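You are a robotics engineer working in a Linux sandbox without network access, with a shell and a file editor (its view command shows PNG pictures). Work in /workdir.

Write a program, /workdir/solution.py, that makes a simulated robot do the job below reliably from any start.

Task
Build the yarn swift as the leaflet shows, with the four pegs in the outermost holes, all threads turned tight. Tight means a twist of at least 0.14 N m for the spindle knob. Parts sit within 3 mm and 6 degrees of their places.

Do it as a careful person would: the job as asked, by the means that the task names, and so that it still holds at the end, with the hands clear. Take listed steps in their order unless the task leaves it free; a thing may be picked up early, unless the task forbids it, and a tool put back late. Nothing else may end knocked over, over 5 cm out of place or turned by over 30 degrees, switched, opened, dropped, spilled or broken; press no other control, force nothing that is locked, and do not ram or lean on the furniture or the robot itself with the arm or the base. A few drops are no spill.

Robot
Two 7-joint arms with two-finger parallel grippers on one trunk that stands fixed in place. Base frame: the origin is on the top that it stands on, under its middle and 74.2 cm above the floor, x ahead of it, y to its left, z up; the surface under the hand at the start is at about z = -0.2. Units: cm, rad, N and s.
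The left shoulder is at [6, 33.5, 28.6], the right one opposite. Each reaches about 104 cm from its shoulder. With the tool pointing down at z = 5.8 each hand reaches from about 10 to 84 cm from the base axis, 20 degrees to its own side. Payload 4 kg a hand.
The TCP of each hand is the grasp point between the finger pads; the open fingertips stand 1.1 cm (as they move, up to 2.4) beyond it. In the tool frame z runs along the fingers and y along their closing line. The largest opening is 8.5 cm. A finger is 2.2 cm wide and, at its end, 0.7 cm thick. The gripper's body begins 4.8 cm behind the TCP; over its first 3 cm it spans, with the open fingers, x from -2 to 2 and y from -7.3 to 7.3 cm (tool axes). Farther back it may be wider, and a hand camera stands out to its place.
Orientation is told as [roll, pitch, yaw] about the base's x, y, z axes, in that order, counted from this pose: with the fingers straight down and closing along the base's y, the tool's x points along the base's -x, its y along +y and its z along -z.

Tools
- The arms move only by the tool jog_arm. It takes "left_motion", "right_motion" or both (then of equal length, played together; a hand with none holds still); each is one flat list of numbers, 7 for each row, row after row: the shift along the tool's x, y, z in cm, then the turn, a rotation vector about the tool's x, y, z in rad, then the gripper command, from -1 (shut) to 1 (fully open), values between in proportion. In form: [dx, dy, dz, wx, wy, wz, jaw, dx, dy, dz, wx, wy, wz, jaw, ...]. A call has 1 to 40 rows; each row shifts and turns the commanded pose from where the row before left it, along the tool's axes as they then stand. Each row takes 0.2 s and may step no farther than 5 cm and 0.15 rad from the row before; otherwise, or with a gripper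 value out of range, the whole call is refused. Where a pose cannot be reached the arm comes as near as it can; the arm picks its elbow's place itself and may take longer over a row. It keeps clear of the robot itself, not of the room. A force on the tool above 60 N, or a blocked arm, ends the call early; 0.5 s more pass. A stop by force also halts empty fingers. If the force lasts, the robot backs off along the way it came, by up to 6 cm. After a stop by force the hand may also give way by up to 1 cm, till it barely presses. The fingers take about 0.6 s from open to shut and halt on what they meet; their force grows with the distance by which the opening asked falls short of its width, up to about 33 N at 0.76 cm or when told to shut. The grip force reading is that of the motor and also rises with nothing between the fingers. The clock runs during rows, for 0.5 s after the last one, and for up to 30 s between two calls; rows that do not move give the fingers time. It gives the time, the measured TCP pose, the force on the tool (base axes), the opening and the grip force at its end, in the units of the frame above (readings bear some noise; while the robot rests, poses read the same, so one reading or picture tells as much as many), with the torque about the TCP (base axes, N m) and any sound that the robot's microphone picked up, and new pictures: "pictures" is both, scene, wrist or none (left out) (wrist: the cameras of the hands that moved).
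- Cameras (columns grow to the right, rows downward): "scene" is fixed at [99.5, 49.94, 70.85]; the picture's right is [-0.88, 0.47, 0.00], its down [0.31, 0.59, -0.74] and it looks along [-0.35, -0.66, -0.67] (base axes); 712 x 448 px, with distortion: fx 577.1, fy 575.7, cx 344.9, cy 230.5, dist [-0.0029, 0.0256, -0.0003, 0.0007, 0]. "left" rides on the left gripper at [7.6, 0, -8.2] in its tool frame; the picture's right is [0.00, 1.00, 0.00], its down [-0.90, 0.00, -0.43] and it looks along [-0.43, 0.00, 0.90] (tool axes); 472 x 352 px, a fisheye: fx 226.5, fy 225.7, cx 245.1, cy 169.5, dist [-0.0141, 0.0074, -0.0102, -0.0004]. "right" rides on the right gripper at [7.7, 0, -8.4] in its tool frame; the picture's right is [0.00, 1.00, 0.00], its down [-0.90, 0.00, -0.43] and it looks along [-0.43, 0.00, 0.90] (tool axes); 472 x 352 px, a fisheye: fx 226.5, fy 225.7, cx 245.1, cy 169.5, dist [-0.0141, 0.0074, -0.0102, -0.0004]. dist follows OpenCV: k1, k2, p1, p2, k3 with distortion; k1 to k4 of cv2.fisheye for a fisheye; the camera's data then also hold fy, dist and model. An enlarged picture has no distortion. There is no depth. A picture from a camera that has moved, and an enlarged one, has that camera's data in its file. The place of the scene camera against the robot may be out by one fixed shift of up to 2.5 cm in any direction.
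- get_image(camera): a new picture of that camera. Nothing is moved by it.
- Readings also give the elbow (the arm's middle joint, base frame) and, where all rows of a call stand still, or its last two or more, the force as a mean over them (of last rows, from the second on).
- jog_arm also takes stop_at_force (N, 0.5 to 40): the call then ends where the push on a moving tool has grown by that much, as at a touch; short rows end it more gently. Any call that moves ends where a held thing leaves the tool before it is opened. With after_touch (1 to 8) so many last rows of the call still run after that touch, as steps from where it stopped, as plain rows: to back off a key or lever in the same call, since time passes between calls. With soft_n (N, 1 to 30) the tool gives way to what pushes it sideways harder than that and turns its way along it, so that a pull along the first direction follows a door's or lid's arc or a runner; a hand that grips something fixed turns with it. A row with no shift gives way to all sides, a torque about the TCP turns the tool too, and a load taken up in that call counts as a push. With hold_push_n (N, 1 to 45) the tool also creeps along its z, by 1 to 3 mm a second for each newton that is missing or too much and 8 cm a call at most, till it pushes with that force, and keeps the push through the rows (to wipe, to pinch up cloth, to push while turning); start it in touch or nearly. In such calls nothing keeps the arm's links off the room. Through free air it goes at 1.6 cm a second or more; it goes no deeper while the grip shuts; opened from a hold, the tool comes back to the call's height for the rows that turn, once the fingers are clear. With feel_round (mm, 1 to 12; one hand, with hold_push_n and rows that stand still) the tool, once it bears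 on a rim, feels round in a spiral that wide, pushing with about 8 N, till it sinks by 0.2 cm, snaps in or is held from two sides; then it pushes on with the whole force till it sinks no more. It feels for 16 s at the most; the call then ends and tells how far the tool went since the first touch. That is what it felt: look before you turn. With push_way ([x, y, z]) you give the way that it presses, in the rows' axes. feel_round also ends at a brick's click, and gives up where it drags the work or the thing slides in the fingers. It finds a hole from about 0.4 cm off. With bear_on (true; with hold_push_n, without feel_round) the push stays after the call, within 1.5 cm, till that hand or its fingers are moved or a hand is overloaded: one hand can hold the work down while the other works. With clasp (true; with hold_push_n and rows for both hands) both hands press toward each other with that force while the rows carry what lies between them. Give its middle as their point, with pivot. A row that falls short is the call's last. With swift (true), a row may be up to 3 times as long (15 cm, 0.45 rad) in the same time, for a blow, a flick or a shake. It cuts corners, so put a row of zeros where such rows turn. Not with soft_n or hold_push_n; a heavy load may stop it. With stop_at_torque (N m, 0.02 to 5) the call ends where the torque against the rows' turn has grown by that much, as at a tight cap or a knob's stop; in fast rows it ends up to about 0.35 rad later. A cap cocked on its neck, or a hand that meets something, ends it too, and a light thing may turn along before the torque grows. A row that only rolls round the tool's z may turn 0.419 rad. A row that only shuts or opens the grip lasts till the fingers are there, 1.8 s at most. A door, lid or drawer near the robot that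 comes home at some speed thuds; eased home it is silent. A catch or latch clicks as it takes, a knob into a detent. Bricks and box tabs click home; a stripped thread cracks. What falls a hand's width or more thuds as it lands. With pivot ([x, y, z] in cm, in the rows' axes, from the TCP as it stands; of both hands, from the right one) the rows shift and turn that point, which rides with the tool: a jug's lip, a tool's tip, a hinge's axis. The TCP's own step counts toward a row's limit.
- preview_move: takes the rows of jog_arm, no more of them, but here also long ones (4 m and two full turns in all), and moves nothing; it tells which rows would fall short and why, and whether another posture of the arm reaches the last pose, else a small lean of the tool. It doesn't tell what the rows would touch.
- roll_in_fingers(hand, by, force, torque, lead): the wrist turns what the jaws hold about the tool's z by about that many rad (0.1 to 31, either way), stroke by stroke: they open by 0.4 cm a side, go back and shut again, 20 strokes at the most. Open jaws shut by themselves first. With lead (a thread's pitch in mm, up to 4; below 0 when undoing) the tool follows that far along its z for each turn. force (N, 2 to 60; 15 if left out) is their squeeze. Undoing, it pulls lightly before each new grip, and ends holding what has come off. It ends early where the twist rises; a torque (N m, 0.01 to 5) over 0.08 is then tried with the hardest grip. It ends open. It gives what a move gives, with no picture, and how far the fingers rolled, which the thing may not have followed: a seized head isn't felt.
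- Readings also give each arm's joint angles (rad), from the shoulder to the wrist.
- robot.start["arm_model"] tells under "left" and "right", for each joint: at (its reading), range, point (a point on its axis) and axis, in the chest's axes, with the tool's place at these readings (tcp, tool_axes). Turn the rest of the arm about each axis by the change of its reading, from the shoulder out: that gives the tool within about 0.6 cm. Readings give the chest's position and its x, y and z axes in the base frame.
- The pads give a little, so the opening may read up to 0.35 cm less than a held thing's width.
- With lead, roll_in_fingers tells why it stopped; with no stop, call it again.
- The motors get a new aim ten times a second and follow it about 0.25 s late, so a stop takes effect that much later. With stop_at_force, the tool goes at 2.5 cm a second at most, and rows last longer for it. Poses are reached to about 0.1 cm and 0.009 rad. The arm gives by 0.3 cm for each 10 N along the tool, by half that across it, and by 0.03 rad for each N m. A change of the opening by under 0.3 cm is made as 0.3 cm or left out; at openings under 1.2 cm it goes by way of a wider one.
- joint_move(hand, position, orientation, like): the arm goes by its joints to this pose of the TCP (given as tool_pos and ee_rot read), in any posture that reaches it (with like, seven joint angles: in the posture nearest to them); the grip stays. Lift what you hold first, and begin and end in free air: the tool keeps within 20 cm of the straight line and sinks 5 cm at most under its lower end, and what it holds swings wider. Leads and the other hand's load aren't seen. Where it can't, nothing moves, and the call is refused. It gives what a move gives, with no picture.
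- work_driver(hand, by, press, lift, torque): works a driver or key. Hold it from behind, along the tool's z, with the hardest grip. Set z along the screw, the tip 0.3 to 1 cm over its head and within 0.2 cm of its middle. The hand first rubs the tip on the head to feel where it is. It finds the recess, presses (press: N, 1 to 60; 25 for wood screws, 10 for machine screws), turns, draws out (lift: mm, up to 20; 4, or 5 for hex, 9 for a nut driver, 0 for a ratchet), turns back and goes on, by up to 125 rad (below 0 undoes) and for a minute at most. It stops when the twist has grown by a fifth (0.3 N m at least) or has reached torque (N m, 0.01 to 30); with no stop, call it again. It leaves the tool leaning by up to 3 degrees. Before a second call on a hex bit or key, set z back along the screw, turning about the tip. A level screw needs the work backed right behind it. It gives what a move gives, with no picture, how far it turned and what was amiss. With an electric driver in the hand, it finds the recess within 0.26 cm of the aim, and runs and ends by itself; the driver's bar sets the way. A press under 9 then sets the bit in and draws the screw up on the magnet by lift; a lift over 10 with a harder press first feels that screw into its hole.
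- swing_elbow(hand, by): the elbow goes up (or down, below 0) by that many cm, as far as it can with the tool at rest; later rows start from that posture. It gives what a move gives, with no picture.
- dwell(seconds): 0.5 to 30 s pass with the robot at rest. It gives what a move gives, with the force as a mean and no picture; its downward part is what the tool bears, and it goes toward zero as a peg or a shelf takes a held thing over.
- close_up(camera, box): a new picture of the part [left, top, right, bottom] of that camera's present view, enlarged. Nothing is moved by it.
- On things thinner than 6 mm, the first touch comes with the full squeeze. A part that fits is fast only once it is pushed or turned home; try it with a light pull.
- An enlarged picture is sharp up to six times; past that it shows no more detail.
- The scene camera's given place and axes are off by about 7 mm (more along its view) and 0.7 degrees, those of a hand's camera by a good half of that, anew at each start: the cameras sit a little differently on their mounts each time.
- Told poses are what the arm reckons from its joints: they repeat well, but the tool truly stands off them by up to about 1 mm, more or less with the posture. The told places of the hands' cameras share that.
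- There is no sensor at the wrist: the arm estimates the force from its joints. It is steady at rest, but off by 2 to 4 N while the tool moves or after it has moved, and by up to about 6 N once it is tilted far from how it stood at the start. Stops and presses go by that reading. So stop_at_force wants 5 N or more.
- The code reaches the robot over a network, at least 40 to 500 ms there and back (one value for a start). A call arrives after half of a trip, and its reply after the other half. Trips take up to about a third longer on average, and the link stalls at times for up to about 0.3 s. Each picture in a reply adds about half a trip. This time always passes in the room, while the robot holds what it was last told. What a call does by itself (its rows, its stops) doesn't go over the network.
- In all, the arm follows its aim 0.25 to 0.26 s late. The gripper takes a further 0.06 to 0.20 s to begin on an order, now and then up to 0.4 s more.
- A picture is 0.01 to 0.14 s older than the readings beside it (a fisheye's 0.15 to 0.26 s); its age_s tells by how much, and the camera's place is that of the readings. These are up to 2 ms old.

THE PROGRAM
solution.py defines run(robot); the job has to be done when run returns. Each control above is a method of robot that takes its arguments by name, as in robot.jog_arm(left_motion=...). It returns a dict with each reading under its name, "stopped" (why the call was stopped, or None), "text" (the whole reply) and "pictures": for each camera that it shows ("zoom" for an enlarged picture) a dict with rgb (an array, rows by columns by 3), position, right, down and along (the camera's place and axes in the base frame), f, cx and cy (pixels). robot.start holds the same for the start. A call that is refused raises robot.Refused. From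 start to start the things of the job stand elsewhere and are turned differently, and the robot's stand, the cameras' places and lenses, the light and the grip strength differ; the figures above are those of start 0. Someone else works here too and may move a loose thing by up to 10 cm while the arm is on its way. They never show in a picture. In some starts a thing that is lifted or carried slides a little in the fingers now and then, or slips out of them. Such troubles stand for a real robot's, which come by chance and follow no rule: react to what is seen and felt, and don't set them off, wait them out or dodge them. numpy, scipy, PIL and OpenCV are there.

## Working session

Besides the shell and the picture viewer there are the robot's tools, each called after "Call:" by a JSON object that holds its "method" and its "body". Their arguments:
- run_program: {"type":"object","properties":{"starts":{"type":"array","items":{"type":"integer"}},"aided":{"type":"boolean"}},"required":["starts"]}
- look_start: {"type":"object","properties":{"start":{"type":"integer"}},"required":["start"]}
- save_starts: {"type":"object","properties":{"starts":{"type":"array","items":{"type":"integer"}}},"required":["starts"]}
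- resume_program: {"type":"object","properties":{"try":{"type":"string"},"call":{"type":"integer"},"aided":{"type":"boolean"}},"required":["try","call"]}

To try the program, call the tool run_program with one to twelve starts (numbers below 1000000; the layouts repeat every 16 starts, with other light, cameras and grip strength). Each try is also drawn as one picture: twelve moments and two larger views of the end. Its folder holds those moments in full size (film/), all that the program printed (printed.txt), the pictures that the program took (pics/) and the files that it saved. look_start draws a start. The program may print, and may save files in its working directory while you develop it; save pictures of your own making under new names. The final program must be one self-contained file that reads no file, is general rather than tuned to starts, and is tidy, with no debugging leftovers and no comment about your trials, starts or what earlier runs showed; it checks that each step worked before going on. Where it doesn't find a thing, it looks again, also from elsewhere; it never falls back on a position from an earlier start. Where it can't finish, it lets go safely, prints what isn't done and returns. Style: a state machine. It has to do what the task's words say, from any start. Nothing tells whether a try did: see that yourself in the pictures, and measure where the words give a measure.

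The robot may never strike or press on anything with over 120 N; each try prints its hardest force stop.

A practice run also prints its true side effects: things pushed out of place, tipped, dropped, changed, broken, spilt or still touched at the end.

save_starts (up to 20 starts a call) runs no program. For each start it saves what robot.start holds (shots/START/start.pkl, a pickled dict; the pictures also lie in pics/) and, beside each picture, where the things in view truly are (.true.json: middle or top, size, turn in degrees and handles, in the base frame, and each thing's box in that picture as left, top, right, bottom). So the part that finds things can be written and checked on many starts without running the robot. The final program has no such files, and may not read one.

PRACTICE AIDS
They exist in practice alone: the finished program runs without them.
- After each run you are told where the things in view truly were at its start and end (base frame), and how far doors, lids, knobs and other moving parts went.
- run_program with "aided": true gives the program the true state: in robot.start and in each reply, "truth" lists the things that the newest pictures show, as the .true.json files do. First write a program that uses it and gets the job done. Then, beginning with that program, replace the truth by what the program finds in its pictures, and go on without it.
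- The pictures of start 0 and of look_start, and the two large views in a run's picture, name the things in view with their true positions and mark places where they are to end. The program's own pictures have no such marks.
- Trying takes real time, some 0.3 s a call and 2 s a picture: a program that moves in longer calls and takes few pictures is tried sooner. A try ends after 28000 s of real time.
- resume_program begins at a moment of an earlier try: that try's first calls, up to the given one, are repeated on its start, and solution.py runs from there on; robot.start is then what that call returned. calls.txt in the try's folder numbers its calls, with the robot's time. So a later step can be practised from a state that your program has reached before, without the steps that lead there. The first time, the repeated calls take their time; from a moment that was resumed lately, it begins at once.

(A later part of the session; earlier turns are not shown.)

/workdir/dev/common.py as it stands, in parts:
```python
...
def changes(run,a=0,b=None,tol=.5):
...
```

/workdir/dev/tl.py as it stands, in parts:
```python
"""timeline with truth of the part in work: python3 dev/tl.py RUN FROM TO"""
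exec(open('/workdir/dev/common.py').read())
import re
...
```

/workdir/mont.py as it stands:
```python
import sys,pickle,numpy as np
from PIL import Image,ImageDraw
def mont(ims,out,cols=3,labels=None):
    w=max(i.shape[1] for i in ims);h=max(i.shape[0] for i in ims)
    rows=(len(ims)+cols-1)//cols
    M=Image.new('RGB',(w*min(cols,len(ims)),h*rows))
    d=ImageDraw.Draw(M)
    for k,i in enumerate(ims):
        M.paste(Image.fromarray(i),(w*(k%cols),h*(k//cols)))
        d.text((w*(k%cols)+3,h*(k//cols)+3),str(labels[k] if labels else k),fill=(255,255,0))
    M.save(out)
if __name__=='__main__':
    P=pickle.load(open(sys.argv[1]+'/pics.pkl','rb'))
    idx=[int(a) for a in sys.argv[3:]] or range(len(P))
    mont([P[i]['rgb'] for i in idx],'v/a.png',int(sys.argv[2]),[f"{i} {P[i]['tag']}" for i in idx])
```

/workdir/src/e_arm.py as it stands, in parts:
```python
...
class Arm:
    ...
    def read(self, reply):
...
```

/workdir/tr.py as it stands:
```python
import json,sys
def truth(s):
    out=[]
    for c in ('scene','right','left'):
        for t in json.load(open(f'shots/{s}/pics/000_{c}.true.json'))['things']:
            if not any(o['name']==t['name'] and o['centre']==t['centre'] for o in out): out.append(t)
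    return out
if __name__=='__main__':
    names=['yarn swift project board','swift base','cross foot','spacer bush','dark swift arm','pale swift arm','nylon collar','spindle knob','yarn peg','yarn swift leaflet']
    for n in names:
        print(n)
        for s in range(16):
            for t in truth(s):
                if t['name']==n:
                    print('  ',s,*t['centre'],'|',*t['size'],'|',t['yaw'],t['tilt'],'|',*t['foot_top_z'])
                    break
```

Call:
{"method": "run_program", "body": {"starts": [4,5,6,10,12,13,14,15,34,35,42,47], "aided": true}}

```text
start 4: the program ran to its end; ended at 1083 s after 540 calls; force stops 0; side effects: none; picture: runs/024_start4/film.png
truly, at the start (base frame, cm): cross foot middle [68.9, -16.8, 1.6], turned 95.0 degrees; spacer bush middle [61.1, 1.6, 2.0], turned 68.0 degrees; dark swift arm middle [53.7, -12.8, 1.6], turned 95.0 degrees; pale swift arm middle [46.6, -13.4, 1.6], turned 95.0 degrees; nylon collar middle [69.7, 2.6, 1.1], turned 1.0 degrees; yarn peg middle [63.3, 42.9, 6.4], turned 95.0 degrees; yarn peg middle [56.7, 42.4, 6.4], turned 95.0 degrees; yarn peg middle [50.0, 41.8, 6.4], turned 95.0 degrees; yarn peg middle [43.3, 41.2, 6.4], turned 95.0 degrees; spindle knob middle [61.6, -24.9, 1.7], turned 113.0 degrees; swift base middle [55.2, 20.9, 5.0], turned 95.0 degrees; yarn swift leaflet middle [18.9, -5.5, 12.0], turned 94.0 degrees; yarn swift project board middle [56.4, 6.6, 1.1], turned 95.0 degrees; duster middle [34.0, 60.9, 1.2], its own corners [[40.0, 59.3, 0.9], [38.7, 67.4, -0.3], [26.6, 53.6, -0.3], [32.4, 46.9, -0.1]], 32% lying open
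truly, at the end (base frame, cm): cross foot middle [55.3, 20.8, 1.6], turned 5.0 degrees; dark swift arm middle [55.3, 20.8, 6.2], turned 140.0 degrees; pale swift arm middle [55.3, 20.8, 6.2], turned -130.0 degrees; nylon collar middle [55.3, 20.8, 7.6], turned 19.0 degrees; yarn peg middle [66.3, 34.1, 10.9], turned 96.0 degrees; yarn peg middle [42.1, 31.8, 11.0], turned 80.0 degrees; yarn peg middle [68.5, 9.8, 11.0], turned 65.0 degrees; yarn peg middle [44.3, 7.5, 10.9], turned 20.0 degrees; spindle knob middle [55.3, 20.8, 9.3], turned 30.0 degrees; purple band t-shirt middle [43.0, -54.2, 4.0], its own corners (two of the hem, then the upper outer ends) [[56.0, -53.2, 0.1], [42.4, -56.8, -0.2], [52.2, -41.2, -0.2], [51.4, -60.0, -0.2]], the middle of its top edge [30.0, -52.5, 0.2], 13% lying open; duster middle [34.0, 60.9, 1.2], its own corners [[40.0, 59.3, 0.9], [38.7, 67.4, -0.3], [26.6, 53.6, -0.3], [32.4, 46.9, -0.1]], 32% lying open
cross foot: stopped in row 4 (right hand): the held thing left the tool; the commanded pose is now the measured one
pale arm: stopped in row 7 (left hand): the held thing left the tool; the commanded pose is now the measured one
The swift is built.
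real 1643 cpu 138 calls 540 from 1881

start 5: the program ran to its end; ended at 926 s after 458 calls; force stops 0; side effects: none; picture: runs/024_start5/film.png
truly, at the start (base frame, cm): cross foot middle [69.6, -15.5, 1.4], turned 90.0 degrees; spacer bush middle [70.4, 7.2, 1.8], turned -141.0 degrees; dark swift arm middle [54.5, -10.1, 1.4], turned 90.0 degrees; pale swift arm middle [47.2, -10.1, 1.4], turned 90.0 degrees; nylon collar middle [64.2, 2.0, 0.9], turned -111.0 degrees; yarn peg middle [69.2, 45.6, 6.3], turned 90.0 degrees; yarn peg middle [62.4, 45.6, 6.3], turned 90.0 degrees; yarn peg middle [55.5, 45.6, 6.3], turned 90.0 degrees; yarn peg middle [48.7, 45.6, 6.3], turned 90.0 degrees; spindle knob middle [74.4, -1.9, 1.5], turned 146.0 degrees; yarn swift leaflet middle [23.0, -2.9, 12.8], turned 79.0 degrees; swift base middle [58.9, 24.0, 4.9], turned 90.0 degrees; duster middle [41.4, 65.3, 0.9], its own corners [[47.1, 63.3, 0.7], [46.5, 71.4, -0.5], [33.3, 58.8, -0.5], [38.5, 51.6, -0.3]], 32% lying open; yarn swift project board middle [58.9, 9.4, 0.9], turned 90.0 degrees
truly, at the end (base frame, cm): cross foot middle [58.9, 23.8, 1.4], turned 177.0 degrees; spacer bush middle [58.9, 23.8, 3.7], turned -53.0 degrees; dark swift arm middle [58.9, 23.7, 6.1], turned 133.0 degrees; pale swift arm middle [58.9, 23.8, 6.0], turned -137.0 degrees; nylon collar middle [59.0, 23.8, 7.5], turned -99.0 degrees; yarn peg middle [47.0, 36.6, 10.9], turned 73.0 degrees; yarn peg middle [71.8, 35.7, 10.9], turned 73.0 degrees; yarn peg middle [46.1, 11.8, 10.9], turned 43.0 degrees; yarn peg middle [71.0, 10.9, 10.9], turned 58.0 degrees; spindle knob middle [58.9, 23.8, 9.3], turned 131.0 degrees; purple band t-shirt middle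 [40.3, -50.1, 3.8], its own corners (two of the hem, then the upper outer ends) [[53.3, -50.2, -0.1], [39.5, -52.6, -0.4], [50.6, -37.9, -0.5], [48.2, -56.6, -0.5]], the middle of its top edge [27.4, -47.2, -0.1], 13% lying open; duster middle [41.4, 65.3, 0.9], its own corners [[47.1, 63.3, 0.7], [46.5, 71.4, -0.5], [33.3, 58.8, -0.5], [38.5, 51.6, -0.3]], 32% lying open; swift base middle [58.9, 23.8, 4.9], turned 86.0 degrees
The swift is built.
real 1449 cpu 122 calls 458 from 1930

start 6: the program ran to its end; ended at 1162 s after 469 calls; force stops 0; side effects: none; picture: runs/024_start6/film.png
truly, at the start (base frame, cm): cross foot middle [68.2, -25.3, 1.1], turned 88.0 degrees; spacer bush middle [64.0, -6.0, 1.5], turned -136.0 degrees; dark swift arm middle [53.4, -19.5, 1.1], turned 88.0 degrees; pale swift arm middle [45.0, -23.5, 1.1], turned -92.0 degrees; nylon collar middle [59.3, -22.8, 0.6], turned 177.0 degrees; yarn peg middle [69.7, 35.1, 6.0], turned 88.0 degrees; yarn peg middle [63.0, 35.3, 6.0], turned 88.0 degrees; yarn peg middle [56.2, 35.5, 6.0], turned 88.0 degrees; yarn peg middle [49.5, 35.8, 6.0], turned 88.0 degrees; spindle knob middle [73.4, -19.0, 1.2], turned 123.0 degrees; swift base middle [58.9, 14.0, 4.6], turned 88.0 degrees; yarn swift leaflet middle [24.3, -4.3, 11.5], turned 94.0 degrees; yarn swift project board middle [58.4, -0.4, 0.6], turned 88.0 degrees; duster middle [42.7, 56.1, 0.7], its own corners [[48.4, 53.8, 0.4], [48.0, 62.0, -0.7], [34.4, 49.8, -0.7], [39.4, 42.4, -0.6]], 32% lying open
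truly, at the end (base frame, cm): cross foot middle [59.0, 13.8, 1.1], turned -3.0 degrees; dark swift arm middle [59.0, 13.8, 5.8], turned 132.0 degrees; pale swift arm middle [59.1, 13.8, 5.7], turned -138.0 degrees; nylon collar middle [59.0, 13.8, 7.2], turned -155.0 degrees; yarn peg middle [47.4, 26.7, 10.6], turned 86.0 degrees; yarn peg middle [71.9, 25.4, 10.6], turned 87.0 degrees; yarn peg middle [46.2, 2.2, 10.6], turned 57.0 degrees; yarn peg middle [70.6, 0.9, 10.6], turned 102.0 degrees; spindle knob middle [59.0, 13.8, 8.9], turned 154.0 degrees; purple band t-shirt middle [37.9, -59.3, 3.6], its own corners (two of the hem, then the upper outer ends) [[50.9, -59.8, -0.4], [37.0, -61.7, -0.6], [48.6, -47.4, -0.7], [45.6, -66.0, -0.7]], the middle of its top edge [25.2, -56.0, -0.3], 13% lying open; duster middle [42.7, 56.1, 0.7], its own corners [[48.4, 53.8, 0.4], [48.0, 62.0, -0.7], [34.4, 49.8, -0.7], [39.4, 42.4, -0.6]], 32% lying open
cross foot: it is no longer where it was
The swift is built.
real 1647 cpu 126 calls 469 from 1935

start 10: the program ran to its end; ended at 971 s after 482 calls; force stops 0; side effects: none; picture: runs/024_start10/film.png
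truly, at the start (base frame, cm): cross foot middle [67.4, -26.7, 1.2], turned 87.0 degrees; spacer bush middle [70.0, -3.7, 1.6], turned -48.0 degrees; dark swift arm middle [51.7, -17.7, 1.2], turned 89.0 degrees; pale swift arm middle [46.2, -20.3, 1.2], turned 87.0 degrees; nylon collar middle [61.5, -21.0, 0.7], turned -95.0 degrees; yarn peg middle [70.1, 32.0, 5.9], turned 87.0 degrees; yarn peg middle [63.6, 32.3, 5.9], turned 87.0 degrees; yarn peg middle [57.1, 32.7, 5.9], turned 87.0 degrees; yarn peg middle [50.5, 33.0, 5.9], turned 87.0 degrees; spindle knob middle [61.1, -30.0, 1.3], turned -79.0 degrees; yarn swift leaflet middle [27.9, -21.3, 11.6], turned 92.0 degrees; swift base middle [59.2, 11.8, 4.5], turned 87.0 degrees; yarn swift project board middle [58.4, -2.3, 0.7], turned 87.0 degrees; duster middle [43.9, 54.6, 0.8], its own corners [[49.5, 52.2, 0.5], [49.4, 60.4, -0.6], [35.5, 48.4, -0.6], [40.3, 41.0, -0.5]], 32% lying open
truly, at the end (base frame, cm): cross foot middle [59.1, 11.7, 1.2], turned 177.0 degrees; dark swift arm middle [59.1, 11.6, 5.7], turned -48.0 degrees; pale swift arm middle [59.1, 11.7, 5.6], turned 41.0 degrees; nylon collar middle [59.1, 11.6, 7.1], turned -65.0 degrees; yarn peg middle [48.0, 24.3, 10.3], turned 72.0 degrees; yarn peg middle [71.7, 22.7, 10.3], turned 86.0 degrees; yarn peg middle [46.5, 0.5, 10.3], turned 57.0 degrees; yarn peg middle [70.3, -1.0, 10.3], turned 12.0 degrees; spindle knob middle [59.2, 11.7, 8.7], turned 28.0 degrees; purple band t-shirt middle [36.7, -60.7, 3.7], its own corners (two of the hem, then the upper outer ends) [[49.7, -61.4, -0.3], [35.8, -63.1, -0.5], [47.6, -49.0, -0.6], [44.2, -67.5, -0.6]], the middle of its top edge [24.0, -57.1, -0.2], 13% lying open; duster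 middle [43.9, 54.6, 0.8], its own corners [[49.5, 52.2, 0.5], [49.4, 60.4, -0.6], [35.5, 48.4, -0.6], [40.3, 41.0, -0.5]], 32% lying open; yarn swift leaflet middle [27.9, -21.3, 11.6], turned 92.0 degrees
The swift is built.
real 1550 cpu 120 calls 482 from 1881

start 12: the program ran to its end; ended at 964 s after 515 calls; force stops 0; side effects: none; picture: runs/024_start12/film.png
truly, at the start (base frame, cm): cross foot middle [72.8, -4.4, 1.0], turned 91.0 degrees; spacer bush middle [70.8, 11.7, 1.8], turned 38.0 degrees; dark swift arm middle [65.3, 2.8, 1.4], turned 93.0 degrees; pale swift arm middle [45.0, -1.9, 1.4], turned 85.0 degrees; nylon collar middle [59.9, -8.4, 0.9], turned 32.0 degrees; yarn peg middle [65.4, 45.3, 6.1], turned 91.0 degrees; yarn peg middle [58.8, 45.2, 6.1], turned 91.0 degrees; yarn peg middle [52.2, 45.1, 6.1], turned 91.0 degrees; yarn peg middle [45.7, 45.0, 6.1], turned 91.0 degrees; spindle knob middle [53.0, -18.4, 1.5], turned -148.0 degrees; yarn swift leaflet middle [22.1, 0.6, 12.3], turned 73.0 degrees; swift base middle [55.8, 24.3, 4.8], turned 91.0 degrees; yarn swift project board middle [56.0, 10.2, 0.9], turned 91.0 degrees; duster middle [37.6, 66.0, 1.0], its own corners [[43.4, 64.0, 0.8], [42.8, 72.1, -0.4], [29.7, 59.3, -0.4], [35.0, 52.2, -0.2]], 32% lying open
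truly, at the end (base frame, cm): cross foot middle [56.4, 24.3, 1.4], turned -35.0 degrees; dark swift arm middle [56.4, 24.3, 5.9], turned -76.0 degrees; pale swift arm middle [56.4, 24.3, 5.9], turned -166.0 degrees; nylon collar middle [56.4, 24.3, 7.3], turned 24.0 degrees; yarn peg middle [65.4, 45.3, 6.1], turned 91.0 degrees; yarn peg middle [58.9, 45.2, 6.1], turned 91.0 degrees; yarn peg middle [32.4, 20.4, 0.5], turned -125.0 degrees; yarn peg middle [60.5, 7.9, 10.6], turned 44.0 degrees; spindle knob middle [56.4, 24.3, 9.0], turned -148.0 degrees; swift base middle [56.4, 24.3, 4.8], turned 54.0 degrees; yarn swift project board middle [56.0, 10.2, 0.9], turned 91.0 degrees; yarn swift leaflet middle [22.1, 0.6, 12.3], turned 73.0 degrees; purple band t-shirt middle [38.2, -49.5, 3.9], its own corners (two of the hem, then the upper outer ends) [[51.2, -49.4, 0.0], [37.4, -52.0, -0.3], [48.3, -37.1, -0.4], [46.2, -55.8, -0.4]], the middle of its top edge [25.3, -46.8, 0.0], 13% lying open
peg 2: it doesn't go on in this grip
peg 2: it doesn't go on in this grip
peg 2: it doesn't go on in this grip
peg 2: it doesn't go on in this grip
Not done: peg 2, peg 3, peg 4
real 1598 cpu 138 calls 515 from 1913

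start 13: the program ran to its end; ended at 992 s after 498 calls; force stops 0; side effects: none; picture: runs/024_start13/film.png
truly, at the start (base frame, cm): cross foot middle [66.9, -27.3, 1.4], turned 81.0 degrees; spacer bush middle [75.4, -10.2, 1.0], turned -83.0 degrees; dark swift arm middle [52.6, -16.5, 1.4], turned 88.0 degrees; pale swift arm middle [45.6, -16.2, 1.4], turned 88.0 degrees; nylon collar middle [62.1, 0.4, 0.9], turned 119.0 degrees; yarn peg middle [68.5, 36.2, 6.1], turned 88.0 degrees; yarn peg middle [62.0, 36.4, 6.1], turned 88.0 degrees; yarn peg middle [55.5, 36.7, 6.1], turned 88.0 degrees; yarn peg middle [49.0, 36.9, 6.1], turned 88.0 degrees; spindle knob middle [59.9, -15.4, 1.5], turned -94.0 degrees; yarn swift leaflet middle [22.1, -4.1, 13.1], turned 101.0 degrees; swift base middle [58.0, 15.9, 4.7], turned 88.0 degrees; yarn swift project board middle [57.5, 2.0, 0.9], turned 88.0 degrees; duster middle [41.9, 58.5, 1.0], its own corners [[47.6, 56.3, 0.8], [47.3, 64.4, -0.4], [33.6, 52.3, -0.4], [38.6, 44.9, -0.2]], 32% lying open
truly, at the end (base frame, cm): cross foot middle [58.1, 16.0, 1.4], turned -3.0 degrees; dark swift arm middle [58.0, 16.0, 5.9], turned 133.0 degrees; pale swift arm middle [58.0, 16.0, 5.9], turned -137.0 degrees; nylon collar middle [58.0, 16.0, 7.2], turned 127.0 degrees; yarn peg middle [46.7, 28.4, 10.5], turned 103.0 degrees; yarn peg middle [70.4, 27.4, 10.5], turned 88.0 degrees; yarn peg middle [45.7, 4.7, 10.5], turned 57.0 degrees; yarn peg middle [69.4, 3.7, 10.5], turned 72.0 degrees; spindle knob middle [58.1, 16.0, 8.9], turned -62.0 degrees; purple band t-shirt middle [36.8, -56.8, 3.9], its own corners (two of the hem, then the upper outer ends) [[49.8, -57.4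, 0.0], [35.9, -59.3, -0.3], [47.5, -45.0, -0.4], [44.5, -63.5, -0.4]], the middle of its top edge [24.1, -53.5, 0.0], 13% lying open; duster middle [41.9, 58.5, 1.0], its own corners [[47.6, 56.3, 0.8], [47.3, 64.4, -0.4], [33.6, 52.3, -0.4], [38.6, 44.9, -0.2]], 32% lying open
bush: the fingers didn't get down to it
The swift is built.
real 1569 cpu 132 calls 498 from 1905

start 14: the program ran to its end; ended at 1072 s after 463 calls; force stops 0; side effects: none; picture: runs/024_start14/film.png
truly, at the start (base frame, cm): cross foot middle [68.0, -36.4, 1.6], turned 90.0 degrees; spacer bush middle [63.5, -27.3, 2.0], turned 80.0 degrees; dark swift arm middle [53.4, -31.1, 1.6], turned 90.0 degrees; pale swift arm middle [46.4, -31.1, 1.6], turned 90.0 degrees; nylon collar middle [61.3, -14.1, 1.2], turned -64.0 degrees; yarn peg middle [67.9, 22.7, 6.4], turned 90.0 degrees; yarn peg middle [61.3, 22.7, 6.4], turned 90.0 degrees; yarn peg middle [54.7, 22.8, 6.4], turned 90.0 degrees; yarn peg middle [48.1, 22.8, 6.4], turned 90.0 degrees; spindle knob middle [73.2, -27.7, 1.7], turned 34.0 degrees; yarn swift leaflet middle [27.7, -31.4, 13.6], turned 93.0 degrees; swift base middle [57.9, 1.8, 5.0], turned 90.0 degrees; yarn swift project board middle [57.8, -12.3, 1.2], turned 90.0 degrees; duster middle [40.5, 43.7, 1.3], its own corners [[46.2, 41.6, 1.0], [45.7, 49.8, -0.2], [32.4, 37.2, -0.2], [37.6, 30.0, 0.0]], 32% lying open
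truly, at the end (base frame, cm): cross foot middle [58.2, 1.7, 1.6], turned 167.0 degrees; spacer bush middle [58.2, 1.7, 3.9], turned 97.0 degrees; dark swift arm middle [58.2, 1.7, 6.2], turned -55.0 degrees; pale swift arm middle [58.2, 1.7, 6.1], turned 35.0 degrees; nylon collar middle [58.2, 1.7, 7.6], turned -128.0 degrees; yarn peg middle [48.5, 15.6, 10.9], turned 80.0 degrees; yarn peg middle [72.2, 11.4, 10.9], turned 80.0 degrees; yarn peg middle [44.4, -8.0, 10.9], turned 64.0 degrees; yarn peg middle [67.9, -12.2, 10.9], turned 64.0 degrees; spindle knob middle [58.2, 1.7, 9.3], turned -6.0 degrees; duster middle [40.5, 43.7, 1.3], its own corners [[46.2, 41.6, 1.0], [45.7, 49.8, -0.2], [32.4, 37.2, -0.2], [37.6, 30.0, 0.0]], 32% lying open; yarn swift leaflet middle [27.7, -31.4, 13.6], turned 93.0 degrees; purple band t-shirt middle [38.9, -71.7, 4.1], its own corners (two of the hem, then the upper outer ends) [[52.0, -71.8, 0.2], [38.2, -74.2, -0.1], [49.3, -59.5, -0.1], [46.8, -78.2, -0.1]], the middle of its top edge [26.1, -68.8, 0.3], 13% lying open
The swift is built.
real 1647 cpu 113 calls 463 from 1942

start 15: the program ran to its end; ended at 941 s after 455 calls; force stops 0; side effects: none; picture: runs/024_start15/film.png
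truly, at the start (base frame, cm): cross foot middle [70.2, -17.9, 1.4], turned 97.0 degrees; spacer bush middle [61.4, 8.1, 1.8], turned -30.0 degrees; dark swift arm middle [54.3, -14.3, 1.4], turned 97.0 degrees; pale swift arm middle [46.9, -15.2, 1.4], turned 97.0 degrees; nylon collar middle [59.1, 2.0, 0.9], turned 162.0 degrees; yarn peg middle [62.6, 43.8, 6.3], turned 97.0 degrees; yarn peg middle [55.7, 43.0, 6.3], turned 97.0 degrees; yarn peg middle [48.8, 42.2, 6.3], turned 97.0 degrees; yarn peg middle [41.9, 41.4, 6.3], turned 97.0 degrees; spindle knob middle [59.9, -11.2, 1.5], turned -33.0 degrees; yarn swift leaflet middle [19.3, -4.1, 12.9], turned 101.0 degrees; swift base middle [54.7, 20.7, 4.9], turned 97.0 degrees; yarn swift project board middle [56.5, 5.9, 0.9], turned 97.0 degrees; duster middle [32.5, 59.5, 0.9], its own corners [[38.5, 58.1, 0.6], [37.0, 66.1, -0.5], [25.3, 52.0, -0.5], [31.3, 45.5, -0.4]], 32% lying open
truly, at the end (base frame, cm): cross foot middle [54.9, 20.6, 1.4], turned 7.0 degrees; dark swift arm middle [55.0, 20.5, 6.1], turned 141.0 degrees; pale swift arm middle [55.0, 20.6, 6.1], turned -129.0 degrees; nylon collar middle [54.9, 20.5, 7.6], turned 177.0 degrees; yarn peg middle [41.1, 31.7, 11.1], turned 81.0 degrees; yarn peg middle [66.1, 34.6, 11.1], turned 96.0 degrees; yarn peg middle [43.8, 6.6, 11.1], turned 52.0 degrees; yarn peg middle [69.0, 9.4, 11.1], turned 96.0 degrees; spindle knob middle [54.9, 20.6, 9.4], turned 8.0 degrees; purple band t-shirt middle [44.9, -55.3, 3.8], its own corners (two of the hem, then the upper outer ends) [[57.9, -53.9, -0.2], [44.4, -57.8, -0.4], [53.7, -42.0, -0.5], [53.5, -60.8, -0.5]], the middle of its top edge [31.8, -53.9, -0.1], 13% lying open; duster middle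 [32.5, 59.5, 0.9], its own corners [[38.5, 58.1, 0.6], [37.0, 66.1, -0.5], [25.3, 52.0, -0.5], [31.3, 45.5, -0.4]], 32% lying open
The swift is built.
real 1556 cpu 117 calls 455 from 1929

start 34: the program ran to its end; ended at 1014 s after 481 calls; force stops 0; side effects: none; picture: runs/024_start34/film.png
truly, at the start (base frame, cm): cross foot middle [67.6, -18.8, 1.1], turned 92.0 degrees; spacer bush middle [53.0, -23.0, 1.4], turned 92.0 degrees; dark swift arm middle [53.4, 5.9, 1.1], turned 85.0 degrees; pale swift arm middle [46.0, -12.6, 1.1], turned 85.0 degrees; nylon collar middle [64.6, 7.2, 0.6], turned 50.0 degrees; yarn peg middle [71.4, 39.5, 5.8], turned 85.0 degrees; yarn peg middle [64.8, 40.0, 5.8], turned 85.0 degrees; yarn peg middle [58.3, 40.5, 5.8], turned 85.0 degrees; yarn peg middle [51.7, 41.1, 5.8], turned 85.0 degrees; spindle knob middle [59.2, -13.2, 1.2], turned -66.0 degrees; swift base middle [59.9, 19.4, 4.4], turned 85.0 degrees; yarn swift leaflet middle [22.7, -3.9, 12.0], turned 77.0 degrees; duster middle [45.6, 62.4, 0.7], its own corners [[51.2, 59.9, 0.4], [51.3, 68.1, -0.8], [37.1, 56.5, -0.8], [41.7, 48.9, -0.6]], 32% lying open; yarn swift project board middle [58.8, 5.3, 0.6], turned 85.0 degrees
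truly, at the end (base frame, cm): cross foot middle [59.9, 19.3, 1.1], turned 175.0 degrees; spacer bush middle [59.9, 19.3, 3.3], turned 57.0 degrees; dark swift arm middle [59.9, 19.2, 5.6], turned 129.0 degrees; pale swift arm middle [59.9, 19.3, 5.6], turned -141.0 degrees; nylon collar middle [59.9, 19.3, 7.0], turned 45.0 degrees; yarn peg middle [49.2, 32.4, 10.3], turned 69.0 degrees; yarn peg middle [73.1, 30.1, 10.3], turned 70.0 degrees; yarn peg middle [46.7, 8.5, 10.3], turned 40.0 degrees; yarn peg middle [70.7, 6.1, 10.3], turned 55.0 degrees; spindle knob middle [59.9, 19.3, 8.7], turned 149.0 degrees; purple band t-shirt middle [35.5, -52.6, 3.5], its own corners (two of the hem, then the upper outer ends) [[48.6, -53.7, -0.4], [34.6, -55.0, -0.7], [46.8, -41.2, -0.7], [42.9, -59.6, -0.7]], the middle of its top edge [23.0, -48.7, -0.3], 13% lying open; duster middle [45.6, 62.4, 0.7], its own corners [[51.2, 59.9, 0.4], [51.3, 68.1, -0.8], [37.1, 56.5, -0.8], [41.7, 48.9, -0.6]], 32% lying open
The swift is built.
real 1589 cpu 125 calls 481 from 1887

start 35: the program ran to its end; ended at 961 s after 455 calls; force stops 0; side effects: none; picture: runs/024_start35/film.png
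truly, at the start (base frame, cm): cross foot middle [68.8, -16.7, 0.9], turned 87.0 degrees; spacer bush middle [60.3, -7.8, 1.3], turned 76.0 degrees; dark swift arm middle [54.5, -10.9, 0.9], turned 87.0 degrees; pale swift arm middle [47.5, -10.6, 0.9], turned 87.0 degrees; nylon collar middle [60.2, -1.5, 0.5], turned 123.0 degrees; yarn peg middle [71.2, 42.1, 5.6], turned 87.0 degrees; yarn peg middle [64.6, 42.4, 5.6], turned 87.0 degrees; yarn peg middle [58.0, 42.7, 5.6], turned 87.0 degrees; yarn peg middle [51.5, 43.1, 5.6], turned 87.0 degrees; spindle knob middle [61.1, -23.2, 1.0], turned -4.0 degrees; yarn swift leaflet middle [25.7, -4.8, 13.1], turned 80.0 degrees; swift base middle [60.3, 21.8, 4.3], turned 87.0 degrees; yarn swift project board middle [59.7, 7.7, 0.5], turned 87.0 degrees
truly, at the end (base frame, cm): cross foot middle [60.5, 21.7, 0.9], turned 0.0 degrees; spacer bush middle [60.5, 21.7, 3.2], turned 145.0 degrees; dark swift arm middle [60.4, 21.8, 5.4], turned 133.0 degrees; pale swift arm middle [60.4, 21.8, 5.4], turned -137.0 degrees; nylon collar middle [60.5, 21.7, 6.8], turned 138.0 degrees; yarn peg middle [72.8, 33.3, 10.1], turned 73.0 degrees; yarn peg middle [49.0, 34.1, 10.1], turned 73.0 degrees; yarn peg middle [72.0, 9.4, 10.1], turned 58.0 degrees; yarn peg middle [48.1, 10.2, 10.1], turned 43.0 degrees; spindle knob middle [60.5, 21.7, 8.5], turned 76.0 degrees; purple band t-shirt middle [38.3, -50.9, 3.4], its own corners (two of the hem, then the upper outer ends) [[51.4, -51.6, -0.5], [37.4, -53.3, -0.8], [49.2, -39.1, -0.8], [45.9, -57.7, -0.8]], the middle of its top edge [25.7, -47.4, -0.4], 13% lying open; duster middle [44.7, 64.4, 0.6], its own corners [[50.4, 62.1, 0.3], [50.2, 70.3, -0.9], [36.3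, 58.2, -0.9], [41.3, 50.8, -0.7]], 32% lying open
The swift is built.
real 1494 cpu 120 calls 455 from 1915

start 42: the program ran to its end; ended at 941 s after 482 calls; force stops 0; side effects: none; picture: runs/024_start42/film.png
truly, at the start (base frame, cm): cross foot middle [67.4, -26.7, 1.2], turned 87.0 degrees; spacer bush middle [70.0, -3.7, 1.6], turned -48.0 degrees; dark swift arm middle [51.7, -17.7, 1.2], turned 89.0 degrees; pale swift arm middle [46.2, -20.3, 1.2], turned 87.0 degrees; nylon collar middle [61.5, -21.0, 0.7], turned -95.0 degrees; yarn peg middle [70.1, 32.0, 5.9], turned 87.0 degrees; yarn peg middle [63.6, 32.3, 5.9], turned 87.0 degrees; yarn peg middle [57.1, 32.7, 5.9], turned 87.0 degrees; yarn peg middle [50.5, 33.0, 5.9], turned 87.0 degrees; spindle knob middle [61.1, -30.0, 1.3], turned -79.0 degrees; swift base middle [59.2, 11.8, 4.5], turned 87.0 degrees; yarn swift leaflet middle [27.9, -21.3, 11.6], turned 92.0 degrees; yarn swift project board middle [58.4, -2.3, 0.7], turned 87.0 degrees; duster middle [43.9, 54.6, 0.8], its own corners [[49.5, 52.2, 0.5], [49.4, 60.4, -0.6], [35.5, 48.4, -0.6], [40.3, 41.0, -0.5]], 32% lying open
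truly, at the end (base frame, cm): cross foot middle [59.3, 11.7, 1.2], turned -14.0 degrees; spacer bush middle [59.3, 11.7, 3.4], turned -87.0 degrees; dark swift arm middle [59.3, 11.7, 5.7], turned -57.0 degrees; pale swift arm middle [59.2, 11.7, 5.6], turned -147.0 degrees; nylon collar middle [59.3, 11.7, 7.1], turned -75.0 degrees; yarn peg middle [50.0, 25.8, 10.3], turned 78.0 degrees; yarn peg middle [73.3, 20.8, 10.3], turned 78.0 degrees; yarn peg middle [45.1, 2.5, 10.3], turned 48.0 degrees; yarn peg middle [68.4, -2.4, 10.3], turned 18.0 degrees; spindle knob middle [59.3, 11.7, 8.7], turned 39.0 degrees; purple band t-shirt middle [36.7, -60.7, 3.7], its own corners (two of the hem, then the upper outer ends) [[49.7, -61.4, -0.3], [35.8, -63.1, -0.5], [47.6, -49.0, -0.6], [44.2, -67.5, -0.6]], the middle of its top edge [24.0, -57.1, -0.2], 13% lying open; duster middle [43.9, 54.6, 0.8], its own corners [[49.5, 52.2, 0.5], [49.4, 60.4, -0.6], [35.5, 48.4, -0.6], [40.3, 41.0, -0.5]], 32% lying open; yarn swift leaflet middle [27.9, -21.3, 11.6], turned 92.0 degrees
pale arm: stopped in row 5 (left hand): the held thing left the tool; the commanded pose is now the measured one
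The swift is built.
real 1496 cpu 130 calls 482 from 1881

start 47: the program ran to its end; ended at 2160 s after 983 calls; force stops 0; side effects: none; picture: runs/024_start47/film.png
truly, at the start (base frame, cm): cross foot middle [70.2, -17.9, 1.4], turned 97.0 degrees; spacer bush middle [61.4, 8.1, 1.8], turned -30.0 degrees; dark swift arm middle [54.3, -14.3, 1.4], turned 97.0 degrees; pale swift arm middle [46.9, -15.2, 1.4], turned 97.0 degrees; nylon collar middle [59.1, 2.0, 0.9], turned 162.0 degrees; yarn peg middle [62.6, 43.8, 6.3], turned 97.0 degrees; yarn peg middle [55.7, 43.0, 6.3], turned 97.0 degrees; yarn peg middle [48.8, 42.2, 6.3], turned 97.0 degrees; yarn peg middle [41.9, 41.4, 6.3], turned 97.0 degrees; spindle knob middle [59.9, -11.2, 1.5], turned -33.0 degrees; swift base middle [54.7, 20.7, 4.9], turned 97.0 degrees; yarn swift leaflet middle [19.3, -4.1, 12.9], turned 101.0 degrees; yarn swift project board middle [56.5, 5.9, 0.9], turned 97.0 degrees; duster middle [32.5, 59.5, 0.9], its own corners [[38.5, 58.1, 0.6], [37.0, 66.1, -0.5], [25.3, 52.0, -0.5], [31.3, 45.5, -0.4]], 32% lying open
truly, at the end (base frame, cm): cross foot middle [55.0, 20.6, 1.4], turned 1.0 degrees; spacer bush middle [55.0, 20.7, 3.8], turned 39.0 degrees; dark swift arm middle [55.0, 20.6, 6.1], turned 136.0 degrees; pale swift arm middle [55.0, 20.6, 6.1], turned -134.0 degrees; nylon collar middle [55.0, 20.6, 7.6], turned 164.0 degrees; yarn peg middle [61.2, 43.6, 6.8], turned 111.0 degrees; yarn peg middle [67.3, 33.5, 11.1], turned 92.0 degrees; yarn peg middle [42.7, 7.7, 11.1], turned 62.0 degrees; yarn peg middle [68.0, 8.3, 11.1], turned 92.0 degrees; spindle knob middle [55.0, 20.6, 9.4], turned 1.0 degrees; duster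 middle [32.5, 59.5, 0.9], its own corners [[38.5, 58.1, 0.6], [37.0, 66.1, -0.5], [25.3, 52.0, -0.5], [31.3, 45.5, -0.4]], 32% lying open; purple band t-shirt middle [44.9, -55.3, 3.8], its own corners (two of the hem, then the upper outer ends) [[57.9, -53.9, -0.2], [44.4, -57.8, -0.4], [53.7, -42.0, -0.5], [53.5, -60.8, -0.5]], the middle of its top edge [31.8, -53.9, -0.1], 13% lying open; yarn swift project board middle [56.5, 5.9, 0.9], turned 97.0 degrees; yarn swift leaflet middle [19.3, -4.1, 12.9], turned 101.0 degrees
peg 4: stopped in row 6 (left hand): the held thing left the tool; the commanded pose is now the measured one
peg 4: the peg 4 is nowhere in sight
peg 4: the peg 4 is nowhere in sight
peg 4: the peg 4 is nowhere in sight
peg 4: the peg 4 is nowhere in sight
peg 4: the peg 4 is nowhere in sight
peg 4: the peg 4 is nowhere in sight
peg 4: the peg 4 is nowhere in sight
peg 4: the peg 4 is nowhere in sight
peg 4: the peg 4 is nowhere in sight
peg 4: the peg 4 is nowhere in sight
peg 4: the peg 4 is nowhere in sight
Not done: peg 4
real 2957 cpu 570 calls 983 from 1915
```

```bash
cd /workdir && cat dev/tl.py | head -30; grep -n "==" runs/024_start12/notes.txt | awk '{printf "%s:%s_%s%s ", $2,$3,$4,$5}' ; echo; python3 - <<'EOF'
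exec(open('dev/common.py').read())
changes('024_start12',150,None,0.3)
EOF
```

```text
"""timeline with truth of the part in work: python3 dev/tl.py RUN FROM TO"""
exec(open('/workdir/dev/common.py').read())
import re
run=sys.argv[1]; a,b=int(sys.argv[2]),int(sys.argv[3]); log=rlog(run); on=False; out=''
def tru(i,name):
    for k in range(i,min(i+1,len(log))):
        return ' '.join(f"{t['centre']}y{t['yaw']:.0f}t{t['tilt']}" for t in things(log[k-1][2].get('truth') or []) if NAMES.get(t['name'])==kind_of(name))
for l in open(f'/workdir/runs/{run}/notes.txt'):
    l=re.sub(r'(\.\d\d)\d+',r'\1',re.sub(' +',' ',l.strip())).replace('[ ','[').replace(' ]',']')
    if l.startswith('=='):
        w=l.split(); i=int(w[1]); on=a<=i<=b
        if on: out+='\n'+l[3:]+' T'+str(tru(i,' '.join(w[3:]))).replace(', ',',')
    elif on and not l.startswith(tuple(sys.argv[4:]) or 'zz'): out+=' | '+l
print(out)
0:survey_board 26:take_stock_board 60:choose_knob 68:reach_darkarm 70:grip_darkarm 74:lay_down_darkarm 79:choose_darkarm 88:reach_crossfoot 90:grip_crossfoot 94:lay_down_crossfoot 99:choose_crossfoot 108:reach_crossfoot 111:grip_crossfoot 115:align_crossfoot 119:enter_crossfoot 123:lower_crossfoot 125:check_crossfoot 130:choose_crossfoot 138:reach_bush 140:grip_bush 144:align_bush 148:enter_bush 152:lower_bush 154:check_bush 159:choose_bush 167:reach_darkarm 169:grip_darkarm 173:align_darkarm 177:enter_darkarm 181:lower_darkarm 183:lift_off_darkarm 184:align_darkarm 188:enter_darkarm 192:lower_darkarm 194:check_darkarm 199:choose_darkarm 207:reach_palearm 209:grip_palearm 213:align_palearm 217:enter_palearm 221:lower_palearm 223:check_palearm 228:choose_palearm 236:reach_collar 238:grip_collar 242:align_collar 246:enter_collar 250:lower_collar 252:check_collar 257:choose_collar 265:reach_knob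 267:grip_knob 271:align_knob 275:enter_knob 278:screw_on_knob 344:check_knob 348:choose_knob 356:reach_peg1 358:grip_peg1 362:align_peg1 366:enter_peg1 370:lower_peg1 372:check_peg1 377:choose_peg1 385:reach_peg2 387:grip_peg2 391:align_peg2 395:enter_peg2 399:lift_off_peg2 400:align_peg2 404:enter_peg2 408:lift_off_peg2 409:align_peg2 413:enter_peg2 417:lift_off_peg2 418:recover_peg2 418:replan_peg2 422:align_peg2 426:enter_peg2 430:lift_off_peg2 431:align_peg2 435:enter_peg2 439:lift_off_peg2 440:align_peg2 444:enter_peg2 448:lift_off_peg2 449:recover_peg2 449:replan_peg2 453:align_peg2 457:enter_peg2 461:lift_off_peg2 462:align_peg2 466:enter_peg2 470:lift_off_peg2 471:align_peg2 475:enter_peg2 479:lift_off_peg2 480:recover_peg2 480:replan_peg2 484:align_peg2 488:enter_peg2 492:lift_off_peg2 493:align_peg2 497:enter_peg2 501:lift_off_peg2 502:align_peg2 506:enter_peg2 510:lift_off_peg2 511:give_up_peg2 511:set_down_peg2 513:give_up_peg2 
150 enter bush 292.8 spacer bush [55.8, 24.3, 10.9] y55.0 t0
151 enter bush 295.4 spacer bush [55.9, 24.3, 9.5] y55.0 t0
153 lower bush 301.3 spacer bush [55.8, 24.2, 3.7] y55.0 t0
173 grip dark arm 330.4 dark swift arm [62.2, -18.2, 2.0] y-45.0 t0
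174 align dark arm 336.0 dark swift arm [53.0, 21.4, 10.7] y-44.0 t5
176 align dark arm 338.2 dark swift arm [58.5, 27.2, 10.7] y-44.0 t5
178 enter dark arm 340.2 dark swift arm [55.8, 24.3, 11.2] y-44.0 t1
179 enter dark arm 341.2 dark swift arm [55.8, 24.3, 10.7] y-44.0 t1
180 enter dark arm 343.8 dark swift arm [55.8, 24.3, 9.2] y-44.0 t1
182 lower dark arm 345.6 dark swift arm [55.9, 24.3, 8.7] y-44.0 t1
184 lift_off dark arm 348.4 dark swift arm [55.8, 24.3, 11.5] y-44.0 t1
185 align dark arm 350.0 dark swift arm [58.5, 27.1, 11.2] y-45.0 t1
187 align dark arm 352.3 dark swift arm [52.9, 21.5, 10.4] y-44.0 t8
189 enter dark arm 354.3 dark swift arm [55.8, 24.4, 11.3] y-44.0 t1
190 enter dark arm 355.2 dark swift arm [55.8, 24.3, 10.7] y-44.0 t1
191 enter dark arm 357.8 dark swift arm [55.8, 24.2, 9.3] y-44.0 t0
193 lower dark arm 361.5 dark swift arm [55.8, 24.3, 6.0] y-44.0 t0
213 grip pale arm 392.5 pale swift arm [44.9, -1.9, 2.0] y85.0 t0
214 align pale arm 397.6 pale swift arm [58.6, 21.5, 11.1] y-134.0 t0
216 align pale arm 400.1 pale swift arm [52.8, 27.1, 11.2] y-134.0 t0
218 enter pale arm 402.3 pale swift arm [55.8, 24.3, 11.1] y-134.0 t0
219 enter pale arm 403.5 pale swift arm [55.8, 24.3, 9.8] y-134.0 t0
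220 enter pale arm 406.1 pale swift arm [55.8, 24.3, 8.3] y-134.0 t0
222 lower pale arm 408.9 pale swift arm [55.8, 24.3, 6.6] y-134.0 t1
223 lower pale arm 409.9 pale swift arm [55.8, 24.3, 5.9] y-133.0 t0
242 grip collar 438.4 nylon collar [59.9, -8.5, 1.5] y32.0 t0
243 align collar 442.8 nylon collar [54.8, 20.4, 10.6] y62.0 t0
245 align collar 445.3 nylon collar [56.8, 28.2, 10.6] y56.0 t0
247 enter collar 447.2 nylon collar [55.9, 24.3, 10.6] y56.0 t0
248 enter collar 448.2 nylon collar [55.8, 24.3, 10.1] y56.0 t0
249 enter collar 450.8 nylon collar [55.9, 24.3, 8.7] y56.0 t0
251 lower collar 453.1 nylon collar [55.9, 24.3, 7.3] y56.0 t0
271 grip knob 483.2 spindle knob [52.9, -18.4, 2.1] y-148.0 t0
272 align knob 488.4 spindle knob [54.7, 20.4, 11.0] y-118.0 t1
274 align knob 490.8 spindle knob [56.7, 28.2, 11.0] y-118.0 t1
276 enter knob 492.7 spindle knob [55.8, 24.3, 11.1] y-118.0 t2
277 enter knob 493.7 spindle knob [55.8, 24.3, 10.6] y-118.0 t2
278 enter knob 496.5 spindle knob [55.8, 24.3, 9.6] y-118.0 t1
279 screw_on knob 501.1 spindle knob [55.9, 24.3, 9.6] y118.0 t1
280 screw_on knob 503.1 spindle knob [55.9, 24.3, 9.6] y111.0 t1
286 screw_on knob 518.6 spindle knob [55.9, 24.3, 9.5] y103.0 t0
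287 screw_on knob 520.6 spindle knob [55.9, 24.3, 9.5] y97.0 t0
293 screw_on knob 542.0 spindle knob [55.8, 24.3, 9.4] y-165.0 t0
294 screw_on knob 544.0 spindle knob [55.8, 24.3, 9.4] y-172.0 t0
300 screw_on knob 568.7 spindle knob [55.8, 24.2, 9.4] y-75.0 t0
301 screw_on knob 570.7 spindle knob [55.8, 24.2, 9.3] y-82.0 t0
307 screw_on knob 593.0 spindle knob [55.8, 24.2, 9.3] y16.0 t0
308 screw_on knob 595.0 spindle knob [55.8, 24.2, 9.3] y9.0 t0
314 screw_on knob 616.6 spindle knob [55.8, 24.2, 9.2] y107.0 t0
315 screw_on knob 618.6 spindle knob [55.8, 24.2, 9.2] y100.0 t0
321 screw_on knob 640.2 spindle knob [55.8, 24.2, 9.1] y-163.0 t0
322 screw_on knob 642.1 spindle knob [55.8, 24.2, 9.1] y-170.0 t0
328 screw_on knob 664.6 spindle knob [55.8, 24.2, 9.0] y-72.0 t0
329 screw_on knob 666.6 spindle knob [55.8, 24.2, 9.0] y-79.0 t0
335 screw_on knob 684.6 cross foot [56.2, 24.3, 1.4] y-31.0 t0 spacer bush [56.2, 24.3, 3.7] y24.0 t0 dark swift arm [56.2, 24.3, 5.9] y-72.0 t0 pale swift arm [56.2, 24.3, 5.9] y-162.0 t0 nylon collar [56.2, 24.3, 7.3] y27.0 t0 spindle knob [56.2, 24.3, 9.0] y-142.0 t0 swift base [56.2, 24.3, 4.8] y60.0 t0
336 screw_on knob 686.6 cross foot [56.3, 24.3, 1.4] y-35.0 t0 spacer bush [56.3, 24.3, 3.7] y20.0 t0 dark swift arm [56.3, 24.3, 5.9] y-76.0 t0 pale swift arm [56.4, 24.3, 5.9] y-166.0 t0 nylon collar [56.4, 24.3, 7.3] y23.0 t0 spindle knob [56.3, 24.3, 9.0] y-148.0 t0 swift base [56.3, 24.3, 4.8] y54.0 t0
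398 enter peg 2 793.7 pale swift arm [56.3, 24.3, 6.0] y-167.0 t4 nylon collar [56.3, 24.3, 7.4] y23.0 t4
400 lift_off peg 2 795.5 pale swift arm [56.4, 24.3, 5.9] y-167.0 t0 nylon collar [56.4, 24.3, 7.3] y23.0 t0
407 enter peg 2 805.4 pale swift arm [56.4, 24.3, 6.0] y-167.0 t4 nylon collar [56.3, 24.3, 7.4] y23.0 t4
409 lift_off peg 2 807.2 pale swift arm [56.4, 24.3, 5.9] y-167.0 t0 nylon collar [56.4, 24.3, 7.3] y23.0 t0
416 enter peg 2 816.8 pale swift arm [56.4, 24.3, 6.0] y-167.0 t4 nylon collar [56.3, 24.3, 7.4] y23.0 t4
418 lift_off peg 2 818.6 pale swift arm [56.4, 24.3, 5.9] y-167.0 t0 nylon collar [56.4, 24.3, 7.3] y23.0 t0
429 enter peg 2 840.0 pale swift arm [56.4, 24.3, 6.0] y-167.0 t4 nylon collar [56.3, 24.3, 7.4] y23.0 t4
431 lift_off peg 2 841.8 pale swift arm [56.4, 24.3, 5.9] y-167.0 t0 nylon collar [56.4, 24.3, 7.3] y23.0 t0
438 enter peg 2 851.9 pale swift arm [56.4, 24.3, 6.0] y-167.0 t4 nylon collar [56.3, 24.3, 7.4] y23.0 t4
440 lift_off peg 2 853.8 pale swift arm [56.4, 24.3, 5.9] y-167.0 t0 nylon collar [56.4, 24.3, 7.3] y23.0 t0
447 enter peg 2 863.6 pale swift arm [56.4, 24.3, 6.0] y-167.0 t4 nylon collar [56.3, 24.3, 7.4] y23.0 t4
449 lift_off peg 2 865.4 pale swift arm [56.4, 24.3, 5.9] y-167.0 t0 nylon collar [56.4, 24.3, 7.3] y23.0 t0
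460 enter peg 2 886.6 pale swift arm [56.4, 24.3, 6.0] y-167.0 t4 nylon collar [56.3, 24.3, 7.4] y23.0 t4
462 lift_off peg 2 888.4 pale swift arm [56.4, 24.3, 5.9] y-167.0 t0 nylon collar [56.4, 24.3, 7.3] y23.0 t0
469 enter peg 2 898.0 pale swift arm [56.4, 24.3, 6.0] y-167.0 t4 nylon collar [56.3, 24.3, 7.4] y23.0 t4
480 lift_off peg 2 911.5 pale swift arm [56.4, 24.3, 5.9] y-167.0 t0 nylon collar [56.4, 24.3, 7.3] y23.0 t0
491 enter peg 2 932.6 pale swift arm [56.4, 24.3, 6.0] y-167.0 t4 nylon collar [56.3, 24.3, 7.4] y23.0 t3
493 lift_off peg 2 934.5 pale swift arm [56.4, 24.3, 5.9] y-167.0 t0 nylon collar [56.4, 24.3, 7.3] y23.0 t0
500 enter peg 2 944.6 pale swift arm [56.4, 24.3, 6.0] y-167.0 t4 nylon collar [56.3, 24.3, 7.4] y23.0 t3
502 lift_off peg 2 946.4 pale swift arm [56.4, 24.3, 5.9] y-167.0 t0 nylon collar [56.4, 24.3, 7.3] y23.0 t0
509 enter peg 2 956.5 pale swift arm [56.4, 24.3, 6.0] y-167.0 t4 nylon collar [56.3, 24.3, 7.4] y23.0 t4
511 lift_off peg 2 958.2 pale swift arm [56.4, 24.3, 5.9] y-167.0 t0 nylon collar [56.4, 24.3, 7.3] y23.0 t0
512 set_down peg 2 960.5 pale swift arm [56.4, 24.3, 6.0] y-166.0 t6
513 set_down peg 2 961.6 pale swift arm [56.4, 24.3, 5.9] y-166.0 t0
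```

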